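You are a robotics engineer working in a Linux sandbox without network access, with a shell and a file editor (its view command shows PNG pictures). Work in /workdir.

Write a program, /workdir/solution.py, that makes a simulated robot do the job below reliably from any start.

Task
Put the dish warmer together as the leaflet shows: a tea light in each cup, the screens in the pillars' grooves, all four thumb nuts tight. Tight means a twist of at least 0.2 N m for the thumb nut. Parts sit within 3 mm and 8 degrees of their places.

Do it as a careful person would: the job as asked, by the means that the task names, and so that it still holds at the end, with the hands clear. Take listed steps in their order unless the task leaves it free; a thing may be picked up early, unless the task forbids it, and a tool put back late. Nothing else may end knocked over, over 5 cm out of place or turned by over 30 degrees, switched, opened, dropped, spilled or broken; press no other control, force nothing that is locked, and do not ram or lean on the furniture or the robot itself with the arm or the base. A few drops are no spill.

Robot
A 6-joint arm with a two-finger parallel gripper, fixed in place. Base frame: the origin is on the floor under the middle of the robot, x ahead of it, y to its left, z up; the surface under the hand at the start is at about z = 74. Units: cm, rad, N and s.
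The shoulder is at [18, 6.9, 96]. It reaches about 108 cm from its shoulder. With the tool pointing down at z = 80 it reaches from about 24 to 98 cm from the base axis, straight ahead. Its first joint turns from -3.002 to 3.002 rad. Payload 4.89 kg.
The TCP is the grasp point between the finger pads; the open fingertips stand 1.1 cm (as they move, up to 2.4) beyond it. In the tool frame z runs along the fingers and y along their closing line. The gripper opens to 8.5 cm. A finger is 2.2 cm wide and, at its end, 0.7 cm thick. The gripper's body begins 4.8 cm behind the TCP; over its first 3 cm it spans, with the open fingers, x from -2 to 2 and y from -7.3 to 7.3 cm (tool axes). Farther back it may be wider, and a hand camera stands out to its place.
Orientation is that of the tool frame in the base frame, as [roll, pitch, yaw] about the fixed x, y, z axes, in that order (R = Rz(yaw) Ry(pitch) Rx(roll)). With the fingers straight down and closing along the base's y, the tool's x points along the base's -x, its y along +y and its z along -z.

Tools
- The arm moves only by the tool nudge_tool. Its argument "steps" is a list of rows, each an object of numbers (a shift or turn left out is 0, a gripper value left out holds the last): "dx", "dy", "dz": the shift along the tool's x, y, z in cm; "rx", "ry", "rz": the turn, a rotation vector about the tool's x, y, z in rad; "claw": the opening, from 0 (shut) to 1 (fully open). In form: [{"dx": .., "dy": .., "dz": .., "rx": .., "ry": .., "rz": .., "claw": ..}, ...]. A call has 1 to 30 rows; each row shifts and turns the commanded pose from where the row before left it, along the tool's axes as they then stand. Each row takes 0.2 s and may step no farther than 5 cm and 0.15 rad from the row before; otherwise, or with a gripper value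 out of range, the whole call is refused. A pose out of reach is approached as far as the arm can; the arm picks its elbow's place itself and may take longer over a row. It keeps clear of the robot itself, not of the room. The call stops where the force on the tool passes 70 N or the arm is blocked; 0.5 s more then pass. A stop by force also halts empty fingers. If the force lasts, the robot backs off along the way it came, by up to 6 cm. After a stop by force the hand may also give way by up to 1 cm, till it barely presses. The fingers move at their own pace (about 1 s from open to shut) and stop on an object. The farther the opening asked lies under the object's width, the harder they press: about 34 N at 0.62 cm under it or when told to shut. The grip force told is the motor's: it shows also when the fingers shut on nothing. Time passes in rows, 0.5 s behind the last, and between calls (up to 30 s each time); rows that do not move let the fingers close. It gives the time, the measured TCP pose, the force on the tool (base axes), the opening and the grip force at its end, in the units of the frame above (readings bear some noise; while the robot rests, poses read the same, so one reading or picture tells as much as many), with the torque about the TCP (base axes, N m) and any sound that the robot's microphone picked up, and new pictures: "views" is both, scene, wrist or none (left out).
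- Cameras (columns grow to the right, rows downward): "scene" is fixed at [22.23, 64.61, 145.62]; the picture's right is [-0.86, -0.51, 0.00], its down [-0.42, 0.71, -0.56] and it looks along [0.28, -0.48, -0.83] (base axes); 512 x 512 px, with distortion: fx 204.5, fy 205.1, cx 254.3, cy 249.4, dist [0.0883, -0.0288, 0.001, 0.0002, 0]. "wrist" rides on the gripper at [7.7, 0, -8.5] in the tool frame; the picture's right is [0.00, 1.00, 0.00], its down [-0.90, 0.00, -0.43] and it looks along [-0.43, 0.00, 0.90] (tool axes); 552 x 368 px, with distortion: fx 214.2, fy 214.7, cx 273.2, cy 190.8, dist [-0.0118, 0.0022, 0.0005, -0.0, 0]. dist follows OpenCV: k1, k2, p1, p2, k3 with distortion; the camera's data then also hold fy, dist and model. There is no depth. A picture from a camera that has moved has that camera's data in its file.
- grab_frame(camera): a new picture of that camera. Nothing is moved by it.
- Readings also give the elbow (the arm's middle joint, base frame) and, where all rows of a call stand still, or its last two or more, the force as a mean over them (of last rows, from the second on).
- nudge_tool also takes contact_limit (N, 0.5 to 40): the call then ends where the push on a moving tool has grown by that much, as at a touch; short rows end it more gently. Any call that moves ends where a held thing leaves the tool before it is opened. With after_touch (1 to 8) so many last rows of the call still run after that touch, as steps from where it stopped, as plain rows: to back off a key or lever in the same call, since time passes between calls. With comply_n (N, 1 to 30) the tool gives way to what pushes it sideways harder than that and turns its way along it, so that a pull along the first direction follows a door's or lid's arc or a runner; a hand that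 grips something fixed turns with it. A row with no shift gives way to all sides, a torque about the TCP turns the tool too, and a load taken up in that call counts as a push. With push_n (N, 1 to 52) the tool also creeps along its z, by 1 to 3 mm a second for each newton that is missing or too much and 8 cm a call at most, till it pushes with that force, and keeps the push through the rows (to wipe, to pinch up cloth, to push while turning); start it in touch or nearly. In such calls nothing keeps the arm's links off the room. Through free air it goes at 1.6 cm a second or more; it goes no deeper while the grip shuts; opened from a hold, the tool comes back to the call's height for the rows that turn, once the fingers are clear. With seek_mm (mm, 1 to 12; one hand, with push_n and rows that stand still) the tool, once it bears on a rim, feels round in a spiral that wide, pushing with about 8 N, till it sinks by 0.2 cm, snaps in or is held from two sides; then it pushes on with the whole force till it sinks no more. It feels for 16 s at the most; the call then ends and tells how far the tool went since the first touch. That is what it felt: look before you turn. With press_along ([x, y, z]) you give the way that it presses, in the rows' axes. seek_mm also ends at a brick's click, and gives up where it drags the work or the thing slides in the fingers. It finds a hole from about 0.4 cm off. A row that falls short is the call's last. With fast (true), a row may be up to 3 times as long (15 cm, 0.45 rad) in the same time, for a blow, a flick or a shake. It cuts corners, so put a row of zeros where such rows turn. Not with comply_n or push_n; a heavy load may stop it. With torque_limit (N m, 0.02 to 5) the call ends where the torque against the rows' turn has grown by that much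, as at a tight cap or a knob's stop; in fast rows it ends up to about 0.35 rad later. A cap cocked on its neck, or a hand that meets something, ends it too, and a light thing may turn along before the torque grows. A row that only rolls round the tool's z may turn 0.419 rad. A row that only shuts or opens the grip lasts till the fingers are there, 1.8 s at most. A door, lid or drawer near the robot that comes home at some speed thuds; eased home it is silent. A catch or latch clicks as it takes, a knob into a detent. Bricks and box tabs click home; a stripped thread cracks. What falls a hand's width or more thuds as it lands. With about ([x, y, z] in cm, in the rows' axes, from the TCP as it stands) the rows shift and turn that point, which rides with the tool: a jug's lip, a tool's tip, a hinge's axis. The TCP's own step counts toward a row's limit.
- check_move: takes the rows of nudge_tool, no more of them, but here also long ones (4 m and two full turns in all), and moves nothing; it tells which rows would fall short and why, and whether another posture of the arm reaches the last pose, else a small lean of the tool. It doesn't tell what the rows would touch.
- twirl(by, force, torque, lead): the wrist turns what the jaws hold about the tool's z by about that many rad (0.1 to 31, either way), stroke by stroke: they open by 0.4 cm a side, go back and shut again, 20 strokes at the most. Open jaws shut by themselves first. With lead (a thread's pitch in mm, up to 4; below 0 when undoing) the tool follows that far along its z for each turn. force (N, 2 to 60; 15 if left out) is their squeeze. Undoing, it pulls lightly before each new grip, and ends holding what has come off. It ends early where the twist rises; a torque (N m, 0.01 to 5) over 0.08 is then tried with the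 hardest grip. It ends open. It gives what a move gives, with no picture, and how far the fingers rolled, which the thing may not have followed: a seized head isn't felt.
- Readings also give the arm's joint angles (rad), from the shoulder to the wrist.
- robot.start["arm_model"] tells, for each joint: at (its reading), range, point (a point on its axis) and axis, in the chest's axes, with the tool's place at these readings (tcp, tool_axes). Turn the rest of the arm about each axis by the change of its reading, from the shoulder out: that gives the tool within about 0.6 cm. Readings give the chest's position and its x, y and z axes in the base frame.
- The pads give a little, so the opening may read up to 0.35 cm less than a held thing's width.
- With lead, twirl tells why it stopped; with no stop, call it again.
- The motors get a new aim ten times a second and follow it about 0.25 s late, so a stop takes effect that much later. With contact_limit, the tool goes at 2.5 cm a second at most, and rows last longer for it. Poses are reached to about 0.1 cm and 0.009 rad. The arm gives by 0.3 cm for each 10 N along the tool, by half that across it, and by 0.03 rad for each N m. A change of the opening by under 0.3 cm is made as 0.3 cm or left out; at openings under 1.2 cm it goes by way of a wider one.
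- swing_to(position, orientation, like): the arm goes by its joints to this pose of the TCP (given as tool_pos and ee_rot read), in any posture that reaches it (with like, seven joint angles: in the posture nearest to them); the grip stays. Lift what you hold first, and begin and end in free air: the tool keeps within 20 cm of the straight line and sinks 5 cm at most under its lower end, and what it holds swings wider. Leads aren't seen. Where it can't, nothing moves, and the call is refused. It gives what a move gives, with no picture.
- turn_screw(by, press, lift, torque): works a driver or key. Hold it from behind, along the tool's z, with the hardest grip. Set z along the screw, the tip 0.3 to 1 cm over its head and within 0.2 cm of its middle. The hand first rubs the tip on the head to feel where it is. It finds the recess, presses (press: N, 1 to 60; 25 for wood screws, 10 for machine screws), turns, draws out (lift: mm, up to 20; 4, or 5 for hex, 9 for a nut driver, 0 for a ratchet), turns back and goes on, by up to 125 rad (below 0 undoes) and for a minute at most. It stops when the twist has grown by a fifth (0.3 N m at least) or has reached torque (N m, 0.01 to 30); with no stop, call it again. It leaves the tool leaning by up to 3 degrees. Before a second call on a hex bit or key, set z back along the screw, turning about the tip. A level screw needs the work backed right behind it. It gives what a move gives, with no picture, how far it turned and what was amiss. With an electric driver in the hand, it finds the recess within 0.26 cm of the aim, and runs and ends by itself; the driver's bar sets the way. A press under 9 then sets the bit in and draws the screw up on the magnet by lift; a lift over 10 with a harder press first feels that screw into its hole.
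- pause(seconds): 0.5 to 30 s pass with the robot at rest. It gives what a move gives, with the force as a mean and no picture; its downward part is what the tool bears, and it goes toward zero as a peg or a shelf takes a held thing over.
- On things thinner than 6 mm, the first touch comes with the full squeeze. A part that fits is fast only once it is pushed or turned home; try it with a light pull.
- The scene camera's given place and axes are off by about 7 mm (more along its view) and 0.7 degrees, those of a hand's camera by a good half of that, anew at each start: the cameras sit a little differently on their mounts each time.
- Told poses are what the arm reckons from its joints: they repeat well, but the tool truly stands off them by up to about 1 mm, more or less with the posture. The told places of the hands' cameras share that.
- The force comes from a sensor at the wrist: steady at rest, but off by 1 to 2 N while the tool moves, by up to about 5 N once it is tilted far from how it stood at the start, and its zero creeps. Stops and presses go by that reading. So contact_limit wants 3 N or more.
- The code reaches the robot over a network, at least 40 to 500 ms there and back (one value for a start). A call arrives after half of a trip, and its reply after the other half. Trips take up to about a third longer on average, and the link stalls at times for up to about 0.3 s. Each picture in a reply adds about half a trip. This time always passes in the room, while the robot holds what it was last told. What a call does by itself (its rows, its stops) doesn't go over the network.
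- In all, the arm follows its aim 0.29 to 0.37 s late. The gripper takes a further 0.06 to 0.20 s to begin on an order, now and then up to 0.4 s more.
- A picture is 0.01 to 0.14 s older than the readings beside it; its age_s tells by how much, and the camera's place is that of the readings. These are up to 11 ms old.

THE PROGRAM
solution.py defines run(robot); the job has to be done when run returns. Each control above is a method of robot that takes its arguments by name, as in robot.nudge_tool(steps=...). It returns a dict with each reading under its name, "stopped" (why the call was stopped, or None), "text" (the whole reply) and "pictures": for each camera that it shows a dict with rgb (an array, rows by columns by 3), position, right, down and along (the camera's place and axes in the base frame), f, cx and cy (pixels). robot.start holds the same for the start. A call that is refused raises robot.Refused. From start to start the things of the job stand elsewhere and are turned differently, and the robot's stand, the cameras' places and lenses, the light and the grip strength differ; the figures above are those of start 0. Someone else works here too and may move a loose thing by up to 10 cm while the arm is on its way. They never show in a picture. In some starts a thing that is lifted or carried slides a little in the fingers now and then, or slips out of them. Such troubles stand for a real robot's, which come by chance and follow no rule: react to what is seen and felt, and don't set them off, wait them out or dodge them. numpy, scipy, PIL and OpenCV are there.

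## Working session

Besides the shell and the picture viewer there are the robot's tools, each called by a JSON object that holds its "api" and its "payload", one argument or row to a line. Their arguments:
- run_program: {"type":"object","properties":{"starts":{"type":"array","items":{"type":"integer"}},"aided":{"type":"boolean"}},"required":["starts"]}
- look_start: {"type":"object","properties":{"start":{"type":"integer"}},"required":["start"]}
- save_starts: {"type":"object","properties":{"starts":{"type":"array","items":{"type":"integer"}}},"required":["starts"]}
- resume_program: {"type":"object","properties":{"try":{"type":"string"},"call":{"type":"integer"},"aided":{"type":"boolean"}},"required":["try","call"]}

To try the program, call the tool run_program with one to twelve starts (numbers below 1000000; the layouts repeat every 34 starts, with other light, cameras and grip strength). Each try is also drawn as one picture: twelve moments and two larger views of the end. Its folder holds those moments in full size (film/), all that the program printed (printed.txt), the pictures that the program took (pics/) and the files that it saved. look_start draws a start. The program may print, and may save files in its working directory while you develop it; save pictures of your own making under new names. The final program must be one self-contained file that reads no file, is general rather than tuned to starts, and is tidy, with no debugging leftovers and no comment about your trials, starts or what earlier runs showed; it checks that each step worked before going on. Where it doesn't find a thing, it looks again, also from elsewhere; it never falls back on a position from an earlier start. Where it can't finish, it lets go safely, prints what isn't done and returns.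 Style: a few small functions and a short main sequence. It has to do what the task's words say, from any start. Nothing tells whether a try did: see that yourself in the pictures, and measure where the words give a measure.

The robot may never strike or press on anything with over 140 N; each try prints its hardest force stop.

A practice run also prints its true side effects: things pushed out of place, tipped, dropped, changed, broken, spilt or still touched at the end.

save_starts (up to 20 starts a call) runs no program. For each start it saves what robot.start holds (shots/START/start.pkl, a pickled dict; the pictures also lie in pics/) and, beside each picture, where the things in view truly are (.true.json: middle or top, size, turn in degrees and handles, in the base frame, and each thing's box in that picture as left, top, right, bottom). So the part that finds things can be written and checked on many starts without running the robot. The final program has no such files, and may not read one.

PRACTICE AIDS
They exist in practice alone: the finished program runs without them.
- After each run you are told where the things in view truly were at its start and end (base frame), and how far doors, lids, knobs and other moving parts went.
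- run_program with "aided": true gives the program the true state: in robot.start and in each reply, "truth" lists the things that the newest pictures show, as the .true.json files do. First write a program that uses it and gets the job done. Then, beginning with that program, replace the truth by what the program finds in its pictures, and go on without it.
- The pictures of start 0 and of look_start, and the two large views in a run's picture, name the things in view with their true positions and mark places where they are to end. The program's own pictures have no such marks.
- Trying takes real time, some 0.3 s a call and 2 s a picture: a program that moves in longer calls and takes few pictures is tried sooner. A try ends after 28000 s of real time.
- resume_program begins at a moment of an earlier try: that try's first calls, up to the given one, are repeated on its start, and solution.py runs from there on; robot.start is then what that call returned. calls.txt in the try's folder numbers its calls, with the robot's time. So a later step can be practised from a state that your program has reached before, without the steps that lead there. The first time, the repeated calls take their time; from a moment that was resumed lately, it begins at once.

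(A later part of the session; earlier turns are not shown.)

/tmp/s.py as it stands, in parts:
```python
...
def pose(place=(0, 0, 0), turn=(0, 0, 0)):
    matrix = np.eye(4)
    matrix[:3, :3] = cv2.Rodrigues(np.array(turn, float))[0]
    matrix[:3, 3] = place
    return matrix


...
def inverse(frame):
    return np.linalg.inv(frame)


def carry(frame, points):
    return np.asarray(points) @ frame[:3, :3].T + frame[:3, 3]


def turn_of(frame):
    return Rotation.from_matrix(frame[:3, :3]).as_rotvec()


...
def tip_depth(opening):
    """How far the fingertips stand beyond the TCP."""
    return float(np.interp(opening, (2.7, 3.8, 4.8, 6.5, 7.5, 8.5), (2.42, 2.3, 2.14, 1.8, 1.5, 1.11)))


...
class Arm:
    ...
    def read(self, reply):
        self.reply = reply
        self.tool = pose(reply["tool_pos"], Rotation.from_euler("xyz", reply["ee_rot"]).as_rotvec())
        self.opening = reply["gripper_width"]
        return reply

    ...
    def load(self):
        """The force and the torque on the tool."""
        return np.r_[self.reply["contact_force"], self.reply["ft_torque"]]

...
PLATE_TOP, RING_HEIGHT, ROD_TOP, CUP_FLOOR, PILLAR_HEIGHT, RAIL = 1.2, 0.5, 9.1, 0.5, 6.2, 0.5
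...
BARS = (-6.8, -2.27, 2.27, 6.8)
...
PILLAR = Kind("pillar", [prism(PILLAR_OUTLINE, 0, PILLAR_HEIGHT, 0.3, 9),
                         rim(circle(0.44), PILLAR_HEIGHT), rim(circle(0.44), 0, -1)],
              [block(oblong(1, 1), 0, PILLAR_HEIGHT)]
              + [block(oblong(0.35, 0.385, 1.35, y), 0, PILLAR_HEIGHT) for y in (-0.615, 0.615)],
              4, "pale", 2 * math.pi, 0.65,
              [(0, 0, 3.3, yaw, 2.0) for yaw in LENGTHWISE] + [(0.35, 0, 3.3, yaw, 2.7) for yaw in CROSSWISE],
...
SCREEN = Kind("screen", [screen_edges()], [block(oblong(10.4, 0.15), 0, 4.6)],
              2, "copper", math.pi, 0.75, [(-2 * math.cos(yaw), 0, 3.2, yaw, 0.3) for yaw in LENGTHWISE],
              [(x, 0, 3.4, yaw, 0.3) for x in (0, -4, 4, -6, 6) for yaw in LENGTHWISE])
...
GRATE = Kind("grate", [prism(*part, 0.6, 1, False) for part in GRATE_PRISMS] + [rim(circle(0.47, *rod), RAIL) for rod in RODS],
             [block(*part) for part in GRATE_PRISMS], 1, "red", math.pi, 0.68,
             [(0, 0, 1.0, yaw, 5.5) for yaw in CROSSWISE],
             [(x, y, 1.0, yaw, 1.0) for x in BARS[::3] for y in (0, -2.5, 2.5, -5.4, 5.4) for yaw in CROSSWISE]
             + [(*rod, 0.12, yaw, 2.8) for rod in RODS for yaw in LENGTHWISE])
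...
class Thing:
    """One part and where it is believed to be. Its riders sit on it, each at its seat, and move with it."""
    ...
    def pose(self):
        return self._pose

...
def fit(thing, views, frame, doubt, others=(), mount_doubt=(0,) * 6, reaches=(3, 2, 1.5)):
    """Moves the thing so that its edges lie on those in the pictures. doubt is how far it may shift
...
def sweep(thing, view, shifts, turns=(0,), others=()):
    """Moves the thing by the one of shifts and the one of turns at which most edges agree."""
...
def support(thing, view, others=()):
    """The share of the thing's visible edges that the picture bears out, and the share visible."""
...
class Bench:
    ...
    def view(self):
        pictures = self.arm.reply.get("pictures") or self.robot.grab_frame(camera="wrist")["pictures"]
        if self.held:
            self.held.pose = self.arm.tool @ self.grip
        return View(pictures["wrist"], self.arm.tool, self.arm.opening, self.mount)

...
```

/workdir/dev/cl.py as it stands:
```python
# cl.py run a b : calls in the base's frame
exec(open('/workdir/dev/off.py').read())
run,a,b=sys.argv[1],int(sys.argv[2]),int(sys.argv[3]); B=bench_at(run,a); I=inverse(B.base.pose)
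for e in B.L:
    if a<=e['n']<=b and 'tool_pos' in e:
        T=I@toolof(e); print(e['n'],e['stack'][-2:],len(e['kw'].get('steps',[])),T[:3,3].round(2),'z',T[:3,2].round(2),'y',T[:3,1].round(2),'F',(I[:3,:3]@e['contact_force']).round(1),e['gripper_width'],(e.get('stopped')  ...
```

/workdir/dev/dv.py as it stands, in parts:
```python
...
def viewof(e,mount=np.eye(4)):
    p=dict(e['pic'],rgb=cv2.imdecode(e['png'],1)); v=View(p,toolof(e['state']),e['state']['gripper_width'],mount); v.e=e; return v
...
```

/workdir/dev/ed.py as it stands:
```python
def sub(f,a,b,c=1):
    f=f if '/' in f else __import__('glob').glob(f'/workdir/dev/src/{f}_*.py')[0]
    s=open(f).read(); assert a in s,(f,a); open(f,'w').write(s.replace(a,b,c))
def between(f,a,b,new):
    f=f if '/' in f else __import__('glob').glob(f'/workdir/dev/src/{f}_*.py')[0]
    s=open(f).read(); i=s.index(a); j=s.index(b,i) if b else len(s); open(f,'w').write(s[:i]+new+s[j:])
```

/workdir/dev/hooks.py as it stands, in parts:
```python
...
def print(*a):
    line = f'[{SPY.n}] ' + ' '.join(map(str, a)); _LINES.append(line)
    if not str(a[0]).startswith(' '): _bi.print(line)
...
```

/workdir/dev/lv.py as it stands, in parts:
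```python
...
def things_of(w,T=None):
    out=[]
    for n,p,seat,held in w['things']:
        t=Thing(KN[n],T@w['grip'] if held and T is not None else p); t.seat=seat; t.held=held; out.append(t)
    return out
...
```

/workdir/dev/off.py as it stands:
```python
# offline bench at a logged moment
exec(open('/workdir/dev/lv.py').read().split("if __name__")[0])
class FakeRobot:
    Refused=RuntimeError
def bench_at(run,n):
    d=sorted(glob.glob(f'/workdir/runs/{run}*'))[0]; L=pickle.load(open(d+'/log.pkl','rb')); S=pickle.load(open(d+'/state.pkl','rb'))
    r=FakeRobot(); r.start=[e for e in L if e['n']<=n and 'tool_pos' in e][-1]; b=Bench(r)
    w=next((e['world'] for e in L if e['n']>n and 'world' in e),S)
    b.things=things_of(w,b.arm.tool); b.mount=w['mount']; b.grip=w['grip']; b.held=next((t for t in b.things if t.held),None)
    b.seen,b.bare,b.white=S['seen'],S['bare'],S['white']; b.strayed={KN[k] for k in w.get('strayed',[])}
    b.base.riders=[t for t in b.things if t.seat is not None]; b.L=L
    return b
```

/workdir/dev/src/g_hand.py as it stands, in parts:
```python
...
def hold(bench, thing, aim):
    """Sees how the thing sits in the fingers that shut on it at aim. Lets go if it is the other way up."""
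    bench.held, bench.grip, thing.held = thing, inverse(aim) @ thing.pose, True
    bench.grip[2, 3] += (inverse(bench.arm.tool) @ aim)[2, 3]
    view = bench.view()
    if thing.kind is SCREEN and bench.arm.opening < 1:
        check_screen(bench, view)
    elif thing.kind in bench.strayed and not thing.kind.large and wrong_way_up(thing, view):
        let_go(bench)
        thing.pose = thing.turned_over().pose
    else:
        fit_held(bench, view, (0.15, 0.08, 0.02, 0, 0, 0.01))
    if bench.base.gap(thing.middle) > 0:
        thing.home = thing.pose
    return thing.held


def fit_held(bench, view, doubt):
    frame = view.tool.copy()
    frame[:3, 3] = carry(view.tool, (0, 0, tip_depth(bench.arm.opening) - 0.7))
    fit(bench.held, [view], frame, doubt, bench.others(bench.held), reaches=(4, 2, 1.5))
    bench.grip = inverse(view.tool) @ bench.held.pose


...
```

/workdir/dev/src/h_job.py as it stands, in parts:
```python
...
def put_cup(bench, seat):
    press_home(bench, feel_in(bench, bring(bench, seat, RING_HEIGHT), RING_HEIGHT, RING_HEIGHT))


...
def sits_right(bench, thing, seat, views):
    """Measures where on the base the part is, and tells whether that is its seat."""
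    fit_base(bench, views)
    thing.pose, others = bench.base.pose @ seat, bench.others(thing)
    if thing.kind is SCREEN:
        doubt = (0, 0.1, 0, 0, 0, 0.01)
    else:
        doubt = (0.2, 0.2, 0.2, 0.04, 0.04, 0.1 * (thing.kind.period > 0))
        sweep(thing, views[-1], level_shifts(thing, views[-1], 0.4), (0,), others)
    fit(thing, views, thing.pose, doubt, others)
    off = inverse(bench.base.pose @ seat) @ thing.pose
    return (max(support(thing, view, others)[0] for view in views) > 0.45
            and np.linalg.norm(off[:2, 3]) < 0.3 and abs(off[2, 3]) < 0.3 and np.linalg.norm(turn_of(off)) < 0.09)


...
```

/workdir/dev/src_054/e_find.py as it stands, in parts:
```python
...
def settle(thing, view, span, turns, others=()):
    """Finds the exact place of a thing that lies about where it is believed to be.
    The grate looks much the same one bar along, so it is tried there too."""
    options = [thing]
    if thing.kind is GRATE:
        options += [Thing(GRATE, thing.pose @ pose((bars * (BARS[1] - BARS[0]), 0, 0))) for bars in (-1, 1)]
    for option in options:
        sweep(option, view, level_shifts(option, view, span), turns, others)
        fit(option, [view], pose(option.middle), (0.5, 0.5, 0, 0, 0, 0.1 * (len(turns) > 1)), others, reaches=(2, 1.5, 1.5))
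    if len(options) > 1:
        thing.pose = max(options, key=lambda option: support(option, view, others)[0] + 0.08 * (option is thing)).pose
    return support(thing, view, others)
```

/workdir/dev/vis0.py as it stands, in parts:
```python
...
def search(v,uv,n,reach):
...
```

View /workdir/dev/out/a.jpg

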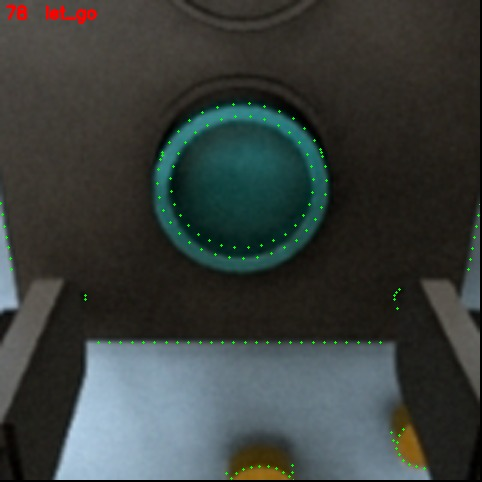

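```bash
cd /workdir && python dev/lv.py 057_start21 5 2 186,90,366,300 20-27; cp dev/out/a.jpg dev/out/b.jpg; python dev/cl.py 057_start21 19 28 | cut -c1-150;  grep -n "held\|lower cup\|seat cup" runs/057_start24/lines.txt | head -24 | cut -c1-140; python dev/lv.py 057_start24 5 2 186,90,366,300 40-52; python - <<'E'
import glob,re,numpy as np
R={}
for f in sorted(glob.glob('runs/0[2-5]*/lines.txt')):
    Ls=open(f).read().split('\n')
    for i,l in enumerate(Ls):
        m=re.match(r'\[\d+\]\s+held .*\[(\S+)\s+(\S+)\s*\] at',l)
        if m:
            k=next((re.search(r'lower (.*?) -?\d',x)[1] for x in Ls[i:i+5] if ' lower ' in x),None)
            R.setdefault(k,[]).append((float(m[1]),f[5:17]))
for k,v in R.items(): print(k,len(v),np.percentile([a for a,b in v],[5,50]),sorted(v)[:8])
E
```

```text
19 ['take_one', 'take'] 16 [-6.46 16.78 12.87] z [ 0.  0. -1.] y [0.72 0.7  0.  ] F [1.3 0.8 0.6] 6.43 
20 ['take_one', 'take'] 3 [-6.46 16.78  9.88] z [ 0.  0. -1.] y [0.72 0.7  0.  ] F [ 1.1  0.6 -0.2] 6.43 
21 ['take_one', 'take'] 1 [-5.68 16.76  9.9 ] z [ 0.  0. -1.] y [0.72 0.7  0.  ] F [1.1 1.1 0.1] 6.43 
22 ['take_one', 'take'] 5 [-5.66 16.71  2.9 ] z [ 0.  0. -1.] y [0.72 0.7  0.  ] F [1.9 0.6 1.4] 6.43 
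23 ['take', 'shut_on'] 2 [-5.65 16.71  2.91] z [ 0.  0. -1.] y [0.72 0.7  0.  ] F [1.8 0.8 1.3] 4.77 
24 ['put_cup', 'bring'] 2 [-5.66 16.78  5.84] z [ 0.  0. -1.] y [0.72 0.7  0.  ] F [ 0.6  0.9 -0.1] 4.77 
25 ['put_cup', 'bring'] 2 [-5.65 16.77 13.95] z [-0.  0. -1.] y [ 0.72  0.7  -0.  ] F [ 1.1  0.9 -0.1] 4.77 
26 ['put_cup', 'bring'] 20 [-3.08 -0.01 17.95] z [-0. -0. -1.] y [ 0. -1.  0.] F [ 0.8  1.1 -0.1] 4.77 
27 ['put_cup', 'bring'] 5 [-6.76  0.    7.18] z [-0. -0. -1.] y [ 0. -1.  0.] F [0.7 0.2 0.1] 4.77 
28 ['put_cup', 'bring'] 1 [-6.76  0.    7.19] z [-0. -0. -1.] y [ 0. -1.  0.] F [1.3 0.1 0.1] 4.77 
1:[26]     held [0.02 0.05 0.  ] [-0.    -0.001 -0.   ] [0.77 0.87] at [-0.06 -0.    2.8 ]
3:[27]     held [ 0.01  0.02 -0.01] [-0.    -0.002 -0.   ] [0.77 0.85] at [-0.05  0.02  2.8 ]
5:[30]     lower cup 0.0 -> 0.01 False [0.3, 0.1, -0.2] [-0.03, 0.05, 0.01]
7:[33]   seat cup True [0.01 0.07 0.07] [ 0.007 -0.011 -0.   ] 1.0
8:[41]     held [-0.06  0.06 -0.01] [-0.  0. -0.] [0.69 0.87] at [-0.07  0.01  2.8 ]
10:[42]     held [-0.02 -0.01  0.  ] [-0.     0.001 -0.   ] [0.73 0.86] at [-0.09 -0.    2.8 ]
12:[45]     lower cup 0.0 -> 0.01 False [0.0, 0.0, 0.4] [-0.04, -0.03, 0.02]
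14:[48]   seat cup True [-0.05  0.1   0.06] [-0.007 -0.022  0.   ] 1.0
15:[56]     held [0.04 0.05 0.07] [-0.    -0.002  0.   ] [0.65 0.9 ] at [ 0.   -0.02  2.89]
17:[57]     held [ 0.02 -0.02 -0.01] [ 0.    -0.001  0.   ] [0.7 0.9] at [ 0.03 -0.03  2.89]
19:[60]     lower cup 0.0 -> 0.31 True [-0.2, 0.8, -0.5] [-0.05, -0.01, 0.02]
20:[63]     lower cup 0.0 -> 0.37 True [-1.3, 2.5, 1.0] [0.04, 0.01, 0.03]
21:[66]     lower cup 0.0 -> 0.23 True [-0.6, 0.2, -0.2] [0.01, -0.01, 0.02]
22:[69]     lower cup 0.0 -> 0.36 True [0.1, 0.1, 0.1] [-0.04, 0.01, 0.03]
23:[72]     lower cup 0.0 -> 0.09 True [-0.2, 0.4, -0.3] [-0.07, -0.06, 0.02]
25:[75]   seat cup True [0.02 0.02 0.04] [-0.027 -0.002  0.   ] 1.0
26:[83]     held [-0.01  0.05  0.  ] [-0. -0. -0.] [0.83 0.76] at [-0.01  0.03  3.  ]
28:[84]     held [-0.   -0.01  0.01] [ 0. -0. -0.] [0.74 0.74] at [-0.01  0.01  3.01]
33:[98]     held [-0.06 -0.01  0.  ] [-0. -0. -0.] [0.88 0.72] at [-0.08 -0.06  2.96]
35:[99]     held [ 0.01  0.04 -0.  ] [ 0.    -0.001 -0.   ] [0.89 0.76] at [-0.07 -0.02  2.96]
cup 468 [0.6435 0.76  ] [(0.32, '057_start21/'), (0.33, '045_start71/'), (0.36, '057_start21/'), (0.37, '027_start2/l'), (0.37, '045_start71/'), (0.41, '027_start2/l'), (0.48, '026_start10/'), (0.51, '024_start8/l')]
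tea light 440 [0.7095 0.84  ] [(0.61, '045_start91/'), (0.62, '021_start8/l'), (0.63, '025_start8/l'), (0.64, '022_start8/l'), (0.64, '047_start83/'), (0.65, '045_start74/'), (0.65, '045_start91/'), (0.67, '022_start8/l')]
pillar 567 [0.77 0.85] [(0.66, '033_start1/l'), (0.7, '057_start77/'), (0.72, '021_start1/l'), (0.72, '022_start1/l'), (0.73, '022_start0/l'), (0.73, '027_start8/l'), (0.73, '036_start4/l'), (0.73, '044_start63/')]
screen 145 [0.45 0.73] [(0.38, '022_start12/'), (0.39, '020_start3/l'), (0.4, '022_start12/'), (0.41, '020_start3/l'), (0.42, '022_start12/'), (0.45, '021_start4/l'), (0.45, '021_start5/l'), (0.45, '022_start12/')]
grate 82 [0.8  0.86] [(0.73, '045_start67/'), (0.75, '045_start67/'), (0.78, '021_start1/l'), (0.79, '021_start1/l'), (0.8, '021_start4/l'), (0.8, '027_start8/l'), (0.8, '045_start70/'), (0.8, '045_start70/')]
thumb nut 302 [0.68 0.85] [(0.36, '022_start0/l'), (0.36, '022_start0/l'), (0.36, '022_start1/l'), (0.38, '022_start1/l'), (0.6, '022_start10/'), (0.61, '021_start4/l'), (0.63, '020_start3/l'), (0.64, '022_start2/l')]
None 65 [0.07 0.77] [(0.03, '021_start8/l'), (0.04, '021_start8/l'), (0.04, '021_start8/l'), (0.07, '021_start1/l'), (0.07, '021_start2/l'), (0.07, '021_start2/l'), (0.08, '033_start3/l'), (0.1, '021_start2/l')]
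```

View /workdir/dev/out/b.jpg

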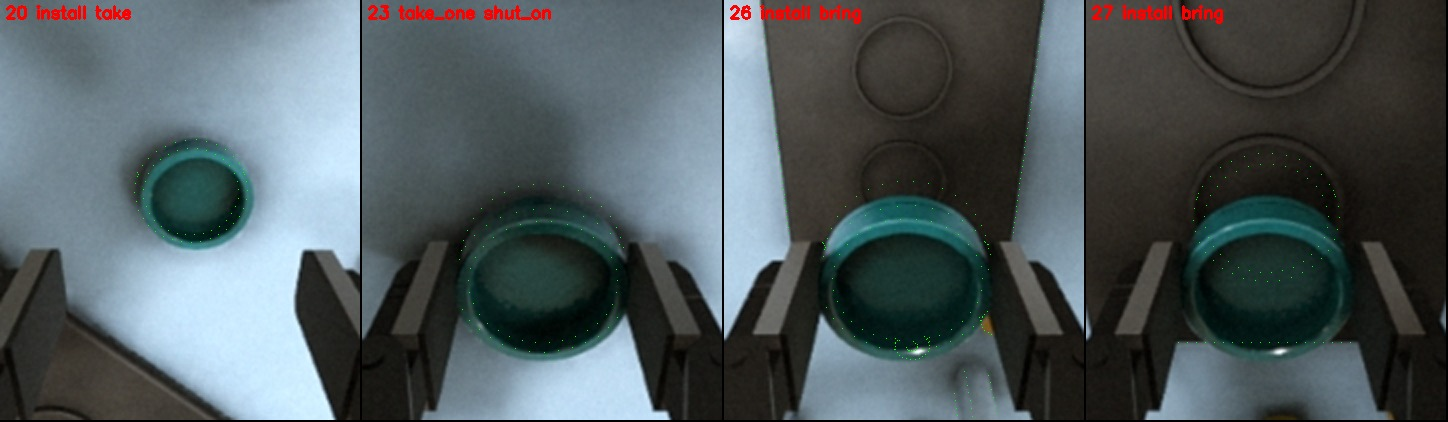

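```bash
cd /workdir && cat > /tmp/h4.py <<'E'
exec(open('/workdir/dev/off.py').read())
class B: pass
tot={};t0=time.time()
for d in sorted(glob.glob('/workdir/runs/0[2-5]*/log.pkl'))[::-1][int(sys.argv[1])::2]:
    if time.time()-t0>80: break
    L=pickle.load(open(d,'rb')); P=[e for e in L if 'png' in e and 'world' in e]
    for i,e in enumerate(P[:-1]):
        if e['stack'][-2:]!=['shut_on','fingers'] and 'shut_on' not in e['stack']: continue
        if 'take' not in e['stack']: continue
        v=viewof(e,e['world']['mount']); T=things_of(e['world'],v.tool)
        tip=carry(v.tool,(0,0,2)); t=min(T,key=lambda t:math.dist(t.middle,tip))
        if t.kind.large or math.dist(t.middle,tip)>3: continue
        oth=[o for o in T if o is not t]; t.held=True; p0=t.pose
        g=inverse(v.tool)@p0; g[1,3]=g[1,3] if t.kind is PILLAR or t.fallen else 0; p0=v.tool@g
        frame=v.tool.copy(); frame[:3,3]=carry(v.tool,(0,0,tip_depth(e['state']['gripper_width'])-0.7)); R=[]
        for sw in (0,1):
            t.pose=p0
            if sw: sweep(t,v,np.outer(np.arange(-0.7,0.71,0.05),v.tool[:3,0]),(0,),oth)
            fit(t,[v],frame,(0.15,0.08,0.02,0,0,0.01),oth,reaches=(4,2,1.5)); R.append(((inverse(v.tool)@t.pose)[0,3]-g[0,3],support(t,v,oth)[0]))
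        tot[t.kind.name]=tot.get(t.kind.name,0)+1
        if abs(R[0][0]-R[1][0])>0.05: print(d[14:25],e['n'],t.kind.name,t.fallen,np.round(R,2).tolist())
print(tot)
E
(python /tmp/h4.py 0 > /tmp/o0 2>&1 & python /tmp/h4.py 1 > /tmp/o1 2>&1; wait); cat /tmp/o0 /tmp/o1
```

```text
057_start21 23 cup False [[0.03, 0.42], [-0.44, 0.78]]
057_start21 122 cup False [[-0.01, 0.7], [0.07, 0.68]]
057_start21 192 cup False [[0.02, 0.35], [-0.7, 0.41]]
053_start2/ 81 cup True [[-0.15, 0.73], [-0.22, 0.86]]
053_start2/ 107 pillar False [[0.02, 0.39], [-0.05, 0.43]]
047_start83 38 cup False [[0.02, 0.72], [-0.04, 0.75]]
045_start72 121 tea light False [[-0.02, 0.7], [-0.1, 0.77]]
045_start70 55 cup False [[0.01, 0.7], [-0.05, 0.71]]
045_start70 101 tea light False [[0.0, 0.43], [-0.13, 0.58]]
044_start60 54 cup False [[-0.04, 0.67], [-0.1, 0.71]]
044_start60 324 thumb nut False [[-0.03, 0.0], [0.05, 0.0]]
044_start58 157 cup False [[0.04, 0.71], [-0.41, 0.51]]
041_start2/ 54 cup False [[-0.04, 0.12], [-0.49, 0.22]]
033_start6/ 103 tea light False [[0.01, 0.03], [0.68, 0.01]]
033_start3/ 89 tea light False [[-0.05, 0.09], [0.59, 0.06]]
028_start55 134 cup False [[-0.0, 0.4], [-0.12, 0.39]]
{'cup': 89, 'tea light': 86, 'pillar': 109, 'thumb nut': 70}
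057_start86 40 cup False [[-0.11, 0.2], [-0.62, 0.13]]
057_start86 138 cup False [[0.04, 0.5], [-0.06, 0.43]]
057_start86 149 cup False [[0.06, 0.5], [-0.72, 0.55]]
057_start24 110 tea light False [[-0.09, 0.22], [-0.16, 0.27]]
045_start71 57 cup False [[-0.1, 0.43], [-0.51, 0.75]]
045_start71 152 tea light False [[0.06, 0.07], [-0.43, 0.08]]
044_start61 75 tea light False [[0.05, 0.07], [0.45, 0.09]]
041_start8/ 40 cup False [[-0.0, 0.08], [-0.33, 0.11]]
041_start8/ 210 pillar False [[-0.03, 0.68], [-0.08, 0.71]]
033_start4/ 20 cup False [[0.01, 0.12], [-0.39, 0.16]]
033_start4/ 141 cup False [[0.09, 0.35], [-0.36, 0.32]]
033_start1/ 39 cup False [[-0.12, 0.12], [-0.48, 0.21]]
028_start52 22 cup False [[-0.01, 0.73], [-0.06, 0.75]]
028_start52 121 cup False [[0.04, 0.51], [-0.74, 0.33]]
028_start52 128 cup False [[-0.01, 0.16], [-0.33, 0.24]]
028_start50 55 cup False [[0.01, 0.77], [-0.08, 0.76]]
{'cup': 85, 'tea light': 75, 'thumb nut': 55, 'pillar': 99}
```

```bash
cd /workdir && python - <<'E'
import sys; sys.path.insert(0,'dev')
from ed import *
sub('g','''        fit_held(bench, view, (0.15, 0.08, 0.02, 0, 0, 0.01))
''','''        doubt = (0.15, 0.08, 0.02, 0, 0, 0.01)
        fit_held(bench, view, doubt)
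        if not thing.kind.large and support(thing, view)[0] < 0.55:
            sweep(thing, view, np.outer(np.arange(-0.7, 0.71, 0.05), view.tool[:3, 0]))
            fit_held(bench, view, doubt)
''')
sub('e','''    The grate looks much the same one bar along, so it is tried there too."""
    options = [thing]
    if thing.kind is GRATE:
        options += [Thing(GRATE, thing.pose @ pose((bars * (BARS[1] - BARS[0]), 0, 0))) for bars in (-1, 1)]
''','''    The grate and a screen look much the same one bar's distance along, so they are tried there too."""
    options = [thing]
    if thing.kind is GRATE or thing.kind is SCREEN and not thing.fallen:
        options += [Thing(thing.kind, thing.pose @ pose((bars * (BARS[1] - BARS[0]), 0, 0))) for bars in (-1, 1)]
''')
sub('h','RING_HEIGHT), RING_HEIGHT, RING_HEIGHT))','RING_HEIGHT), RING_HEIGHT, RING_HEIGHT, 0.35))')
sub('h','''    return (max(support(thing, view, others)[0] for view in views) > 0.45
            and np.linalg.norm(off[:2, 3]) < 0.3 and abs(off[2, 3]) < 0.3 and np.linalg.norm(turn_of(off)) < 0.09)''',
'''    return (max(support(thing, view, others)[0] for view in views) > 0.45 and np.linalg.norm(off[:2, 3]) < 0.3
            and abs(off[2, 3]) < 0.3 and np.linalg.norm(turn_of(off) / (0.06, 0.06, 0.09)) < 1)''')
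E
diff -r dev/src_054 dev/src; cat dev/t_mock.py | head -50
```

```text
diff -r dev/src_054/e_find.py dev/src/e_find.py
124c124
<     The grate looks much the same one bar along, so it is tried there too."""
---
>     The grate and a screen look much the same one bar's distance along, so they are tried there too."""
126,127c126,127
<     if thing.kind is GRATE:
<         options += [Thing(GRATE, thing.pose @ pose((bars * (BARS[1] - BARS[0]), 0, 0))) for bars in (-1, 1)]
---
>     if thing.kind is GRATE or thing.kind is SCREEN and not thing.fallen:
>         options += [Thing(thing.kind, thing.pose @ pose((bars * (BARS[1] - BARS[0]), 0, 0))) for bars in (-1, 1)]
diff -r dev/src_054/g_hand.py dev/src/g_hand.py
94a95
>         before = thing.pose
97a99,101
>         if looks > 1 and np.allclose(before, thing.pose, atol=0.2):
>             here = thing.pose @ inverse(before) @ here
>             break
121c125,129
<         fit_held(bench, view, (0.15, 0.08, 0.02, 0, 0, 0.01))
---
>         doubt = (0.15, 0.08, 0.02, 0, 0, 0.01)
>         fit_held(bench, view, doubt)
>         if not thing.kind.large and support(thing, view)[0] < 0.55:
>             sweep(thing, view, np.outer(np.arange(-0.7, 0.71, 0.05), view.tool[:3, 0]))
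>             fit_held(bench, view, doubt)
306,308c314,317
< def drag(bench, thing, farthest, force, near_enough):
<     """Draws a large part over the table toward a place where it is near_enough."""
<     pinches, leans = [*thing.kind.pinches, *thing.kind.handles], np.arange(-6, 7) * math.pi / 18
---
> def drag(bench, thing, farthest, near_enough):
>     """Draws a large part over the table toward a place where it is near_enough. The heavy base goes
>     by its middle cup: that is pressed into its ring meanwhile, and the pull allows for the arm's give."""
>     arm, pinches, leans = bench.arm, [*thing.kind.pinches, *thing.kind.handles], np.arange(-6, 7) * math.pi / 18
311c320,324
<             bench.arm.move(shifted(bench.arm.aim, leg), step=1, touch=force)
---
>             if thing.kind is BASE:
>                 give = (1.1 + 0.5 * bench.troubles) * leg / np.linalg.norm(leg)
>                 arm.move(shifted(arm.aim, leg + give), step=0.3, push=12)
>             else:
>                 arm.move(shifted(arm.aim, leg), step=1, touch=10)
diff -r dev/src_054/h_job.py dev/src/h_job.py
3a4
> ROD_REACH = 89.3
48c49,50
<     return [goal @ upright(x, y, 0, yaw) for x, y, yaw in np.array(sorted(grid, key=np.linalg.norm)[:33]) * steps]
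---
>     order = np.argsort(np.linalg.norm(grid * (0.9, 1, 1.1), axis=1), kind="stable")
>     return [goal @ upright(x, y, 0, yaw) for x, y, yaw in grid[order[:33]] * steps]
82c84
<     press_home(bench, feel_in(bench, bring(bench, seat, RING_HEIGHT), RING_HEIGHT, RING_HEIGHT))
---
>     press_home(bench, feel_in(bench, bring(bench, seat, RING_HEIGHT), RING_HEIGHT, RING_HEIGHT, 0.35))
120c122
<     for place in nearby(goal, (0.12, 0.08, 0.006))[:11]:
---
>     for place in nearby(goal, (0.1, 0.08, 0.006))[:11]:
174,175c176,177
<     return (max(support(thing, view, others)[0] for view in views) > 0.45
<             and np.linalg.norm(off[:2, 3]) < 0.3 and abs(off[2, 3]) < 0.3 and np.linalg.norm(turn_of(off)) < 0.09)
---
>     return (max(support(thing, view, others)[0] for view in views) > 0.45 and np.linalg.norm(off[:2, 3]) < 0.3
>             and abs(off[2, 3]) < 0.3 and np.linalg.norm(turn_of(off) / (0.06, 0.06, 0.09)) < 1)
244c246
<             drag(bench, thing, 39, 10, lambda place: math.dist(place[:2, 3], SHOULDER[:2]) < 87)
---
>             drag(bench, thing, 39, lambda place: math.dist(place[:2, 3], SHOULDER[:2]) < 87)
290,292c292,296
<     """Draws the base nearer by its middle cup, so that the hand can stand upright over every rod."""
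<     drag(bench, bench.base, 7, 22, lambda place: farthest_rod(place) < 88.7)
<     fit_base(bench, [bench.view()])
---
>     """Draws the base nearer, so that the hand can stand upright over every rod."""
>     drag(bench, bench.base, 7, lambda place: farthest_rod(place) < ROD_REACH - 0.6)
>     fit_base(bench, [bench.view()], 2.0)
>     if farthest_rod(bench.base.pose) > ROD_REACH:
>         raise Trouble("the base has not come near enough")
316c320
<             if kind is PILLAR and farthest_rod(bench.base.pose) > 89.3 and not bench.seated(PILLAR):
---
>             if kind is PILLAR and farthest_rod(bench.base.pose) > ROD_REACH and not bench.seated(PILLAR):
# planning only: a small part lies anywhere near other things; can take_one get it?
exec(open('/workdir/dev/off.py').read())
import collections,copy
seed,N=int(sys.argv[1]),int(sys.argv[2]); rng=np.random.default_rng(seed); LOG=[]
def _move(self,goal,opening=None,step=4.5,look=False,touch=None,push=None):
    self.aim=goal.copy(); self.tool=goal.copy()
    if opening is not None: self.opening=opening
    return touch==4 and self.opening==0
Arm.move=_move
def _fing(self,opening,look=False): self.opening=opening
Arm.fingers=_fing
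def _view(self):
    if self.held: self.held.pose=self.arm.tool@self.grip
Bench.view=_view
def notice(*a): pass
def survey(b): return iter(())
def shut_on(bench,thing,width): bench.arm.opening=width; bench.arm.reply=dict(bench.arm.reply,grasp_force=30); LOG.append(round(width,1))
def hold(bench,thing,aim):
    bench.held,bench.grip,thing.held=thing,inverse(aim)@thing.pose,True; thing.home=thing.pose; return True
_travel=Bench.travel
def travel(self,goal,opening=None):
    try: return _travel(self,goal,opening)
    except Trouble:
        now,then=self.boxes(self.arm.opening),self.boxes(opening or self.arm.opening); c=self.cloud()
        up=lambda t,b:[round(clearance(raised(t,z),b,c),1) for z in (0,1,2,4,6,9,12)]
        print('   lean',(yaw_and_lean(goal)[1]@heading(azimuth(goal[:3,3]))).round(2),'yaw rel',round(wrap(yaw_and_lean(goal)[0]-azimuth(goal[:3,3])),2),'left',posture(goal)[1:3],'r',math.dist(goal[:2,3],SHOULDER[:2]),'z',goal[2,3],'base r',math.dist(self.base.middle[:2],SHOULDER[:2]))
        LOG.append(f'[held {bool(self.held)} from {up(self.arm.aim,now)} lean {np.linalg.norm(yaw_and_lean(self.arm.aim)[1]):.1f} to {up(goal,then)} lean {np.linalg.norm(yaw_and_lean(goal)[1]):.1f}]'.replace('np.float64','')); raise
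Bench.travel=travel
_shove=shove
def shove(b,t):
    r=_shove(b,t); LOG.append(f'shove {r}'); b.last=t; return r
def look_below(b): b.things.append(b.last)
runs=sorted(glob.glob('/workdir/runs/04[45]_start*')); res=collections.Counter(); cache={}
for i in range(N):
    run=runs[rng.integers(len(runs))].split('/')[-1]; kind=[CUP,TEA,PILLAR,PILLAR,NUT,NUT][rng.integers(6)]
    if run not in cache:
        b=bench_at(run,40); cache[run]=(b,[(e['n'],e['world']) for e in b.L if 'world' in e and e['stack'][-1:]==['take']]); b.L=None
    b0,ws=cache[run]; opts=[]
    for n,w in ws:
        b=copy.copy(b0); b.arm=copy.copy(b0.arm); b.things=things_of(w,None); b.held=None; b.mirages=[]; b.strayed=set()
        if any(t.held for t in b.things) or not b.of(BASE): continue
        b.base.riders=[t for t in b.things if t.seat is not None]; b.calibrated=True
        st=next_step(b)
        if st and st[0] is install and st[1] is kind and len(b.loose(kind))+len(b.seated(kind))==kind.count: opts.append((b,st))
    if not opts: continue
    b,st=opts[rng.integers(len(opts))]; seat=st[2]
    b.arm.aim=b.arm.tool=hand_pose((*b.base.middle[:2],101),azimuth(b.base.middle)); b.arm.opening=8.5
    t=b.loose(kind)[0]; b.things=[o for o in b.things if o is t or o.kind is not kind or o.seat is not None]
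    others=b.others(t); inside=b.table(False)
    for _ in range(2000):
```

```bash
cd /workdir && cp -r dev/src dev/src_058 && cat dev/src/*.py > solution.py && python -c "import solution" && python -m pyflakes solution.py 2>/dev/null; rm -rf __pycache__; grep -n "SPY\|open(\|pickle" solution.py; wc solution.py
```

```text
 1900 11841 94071 solution.py
```

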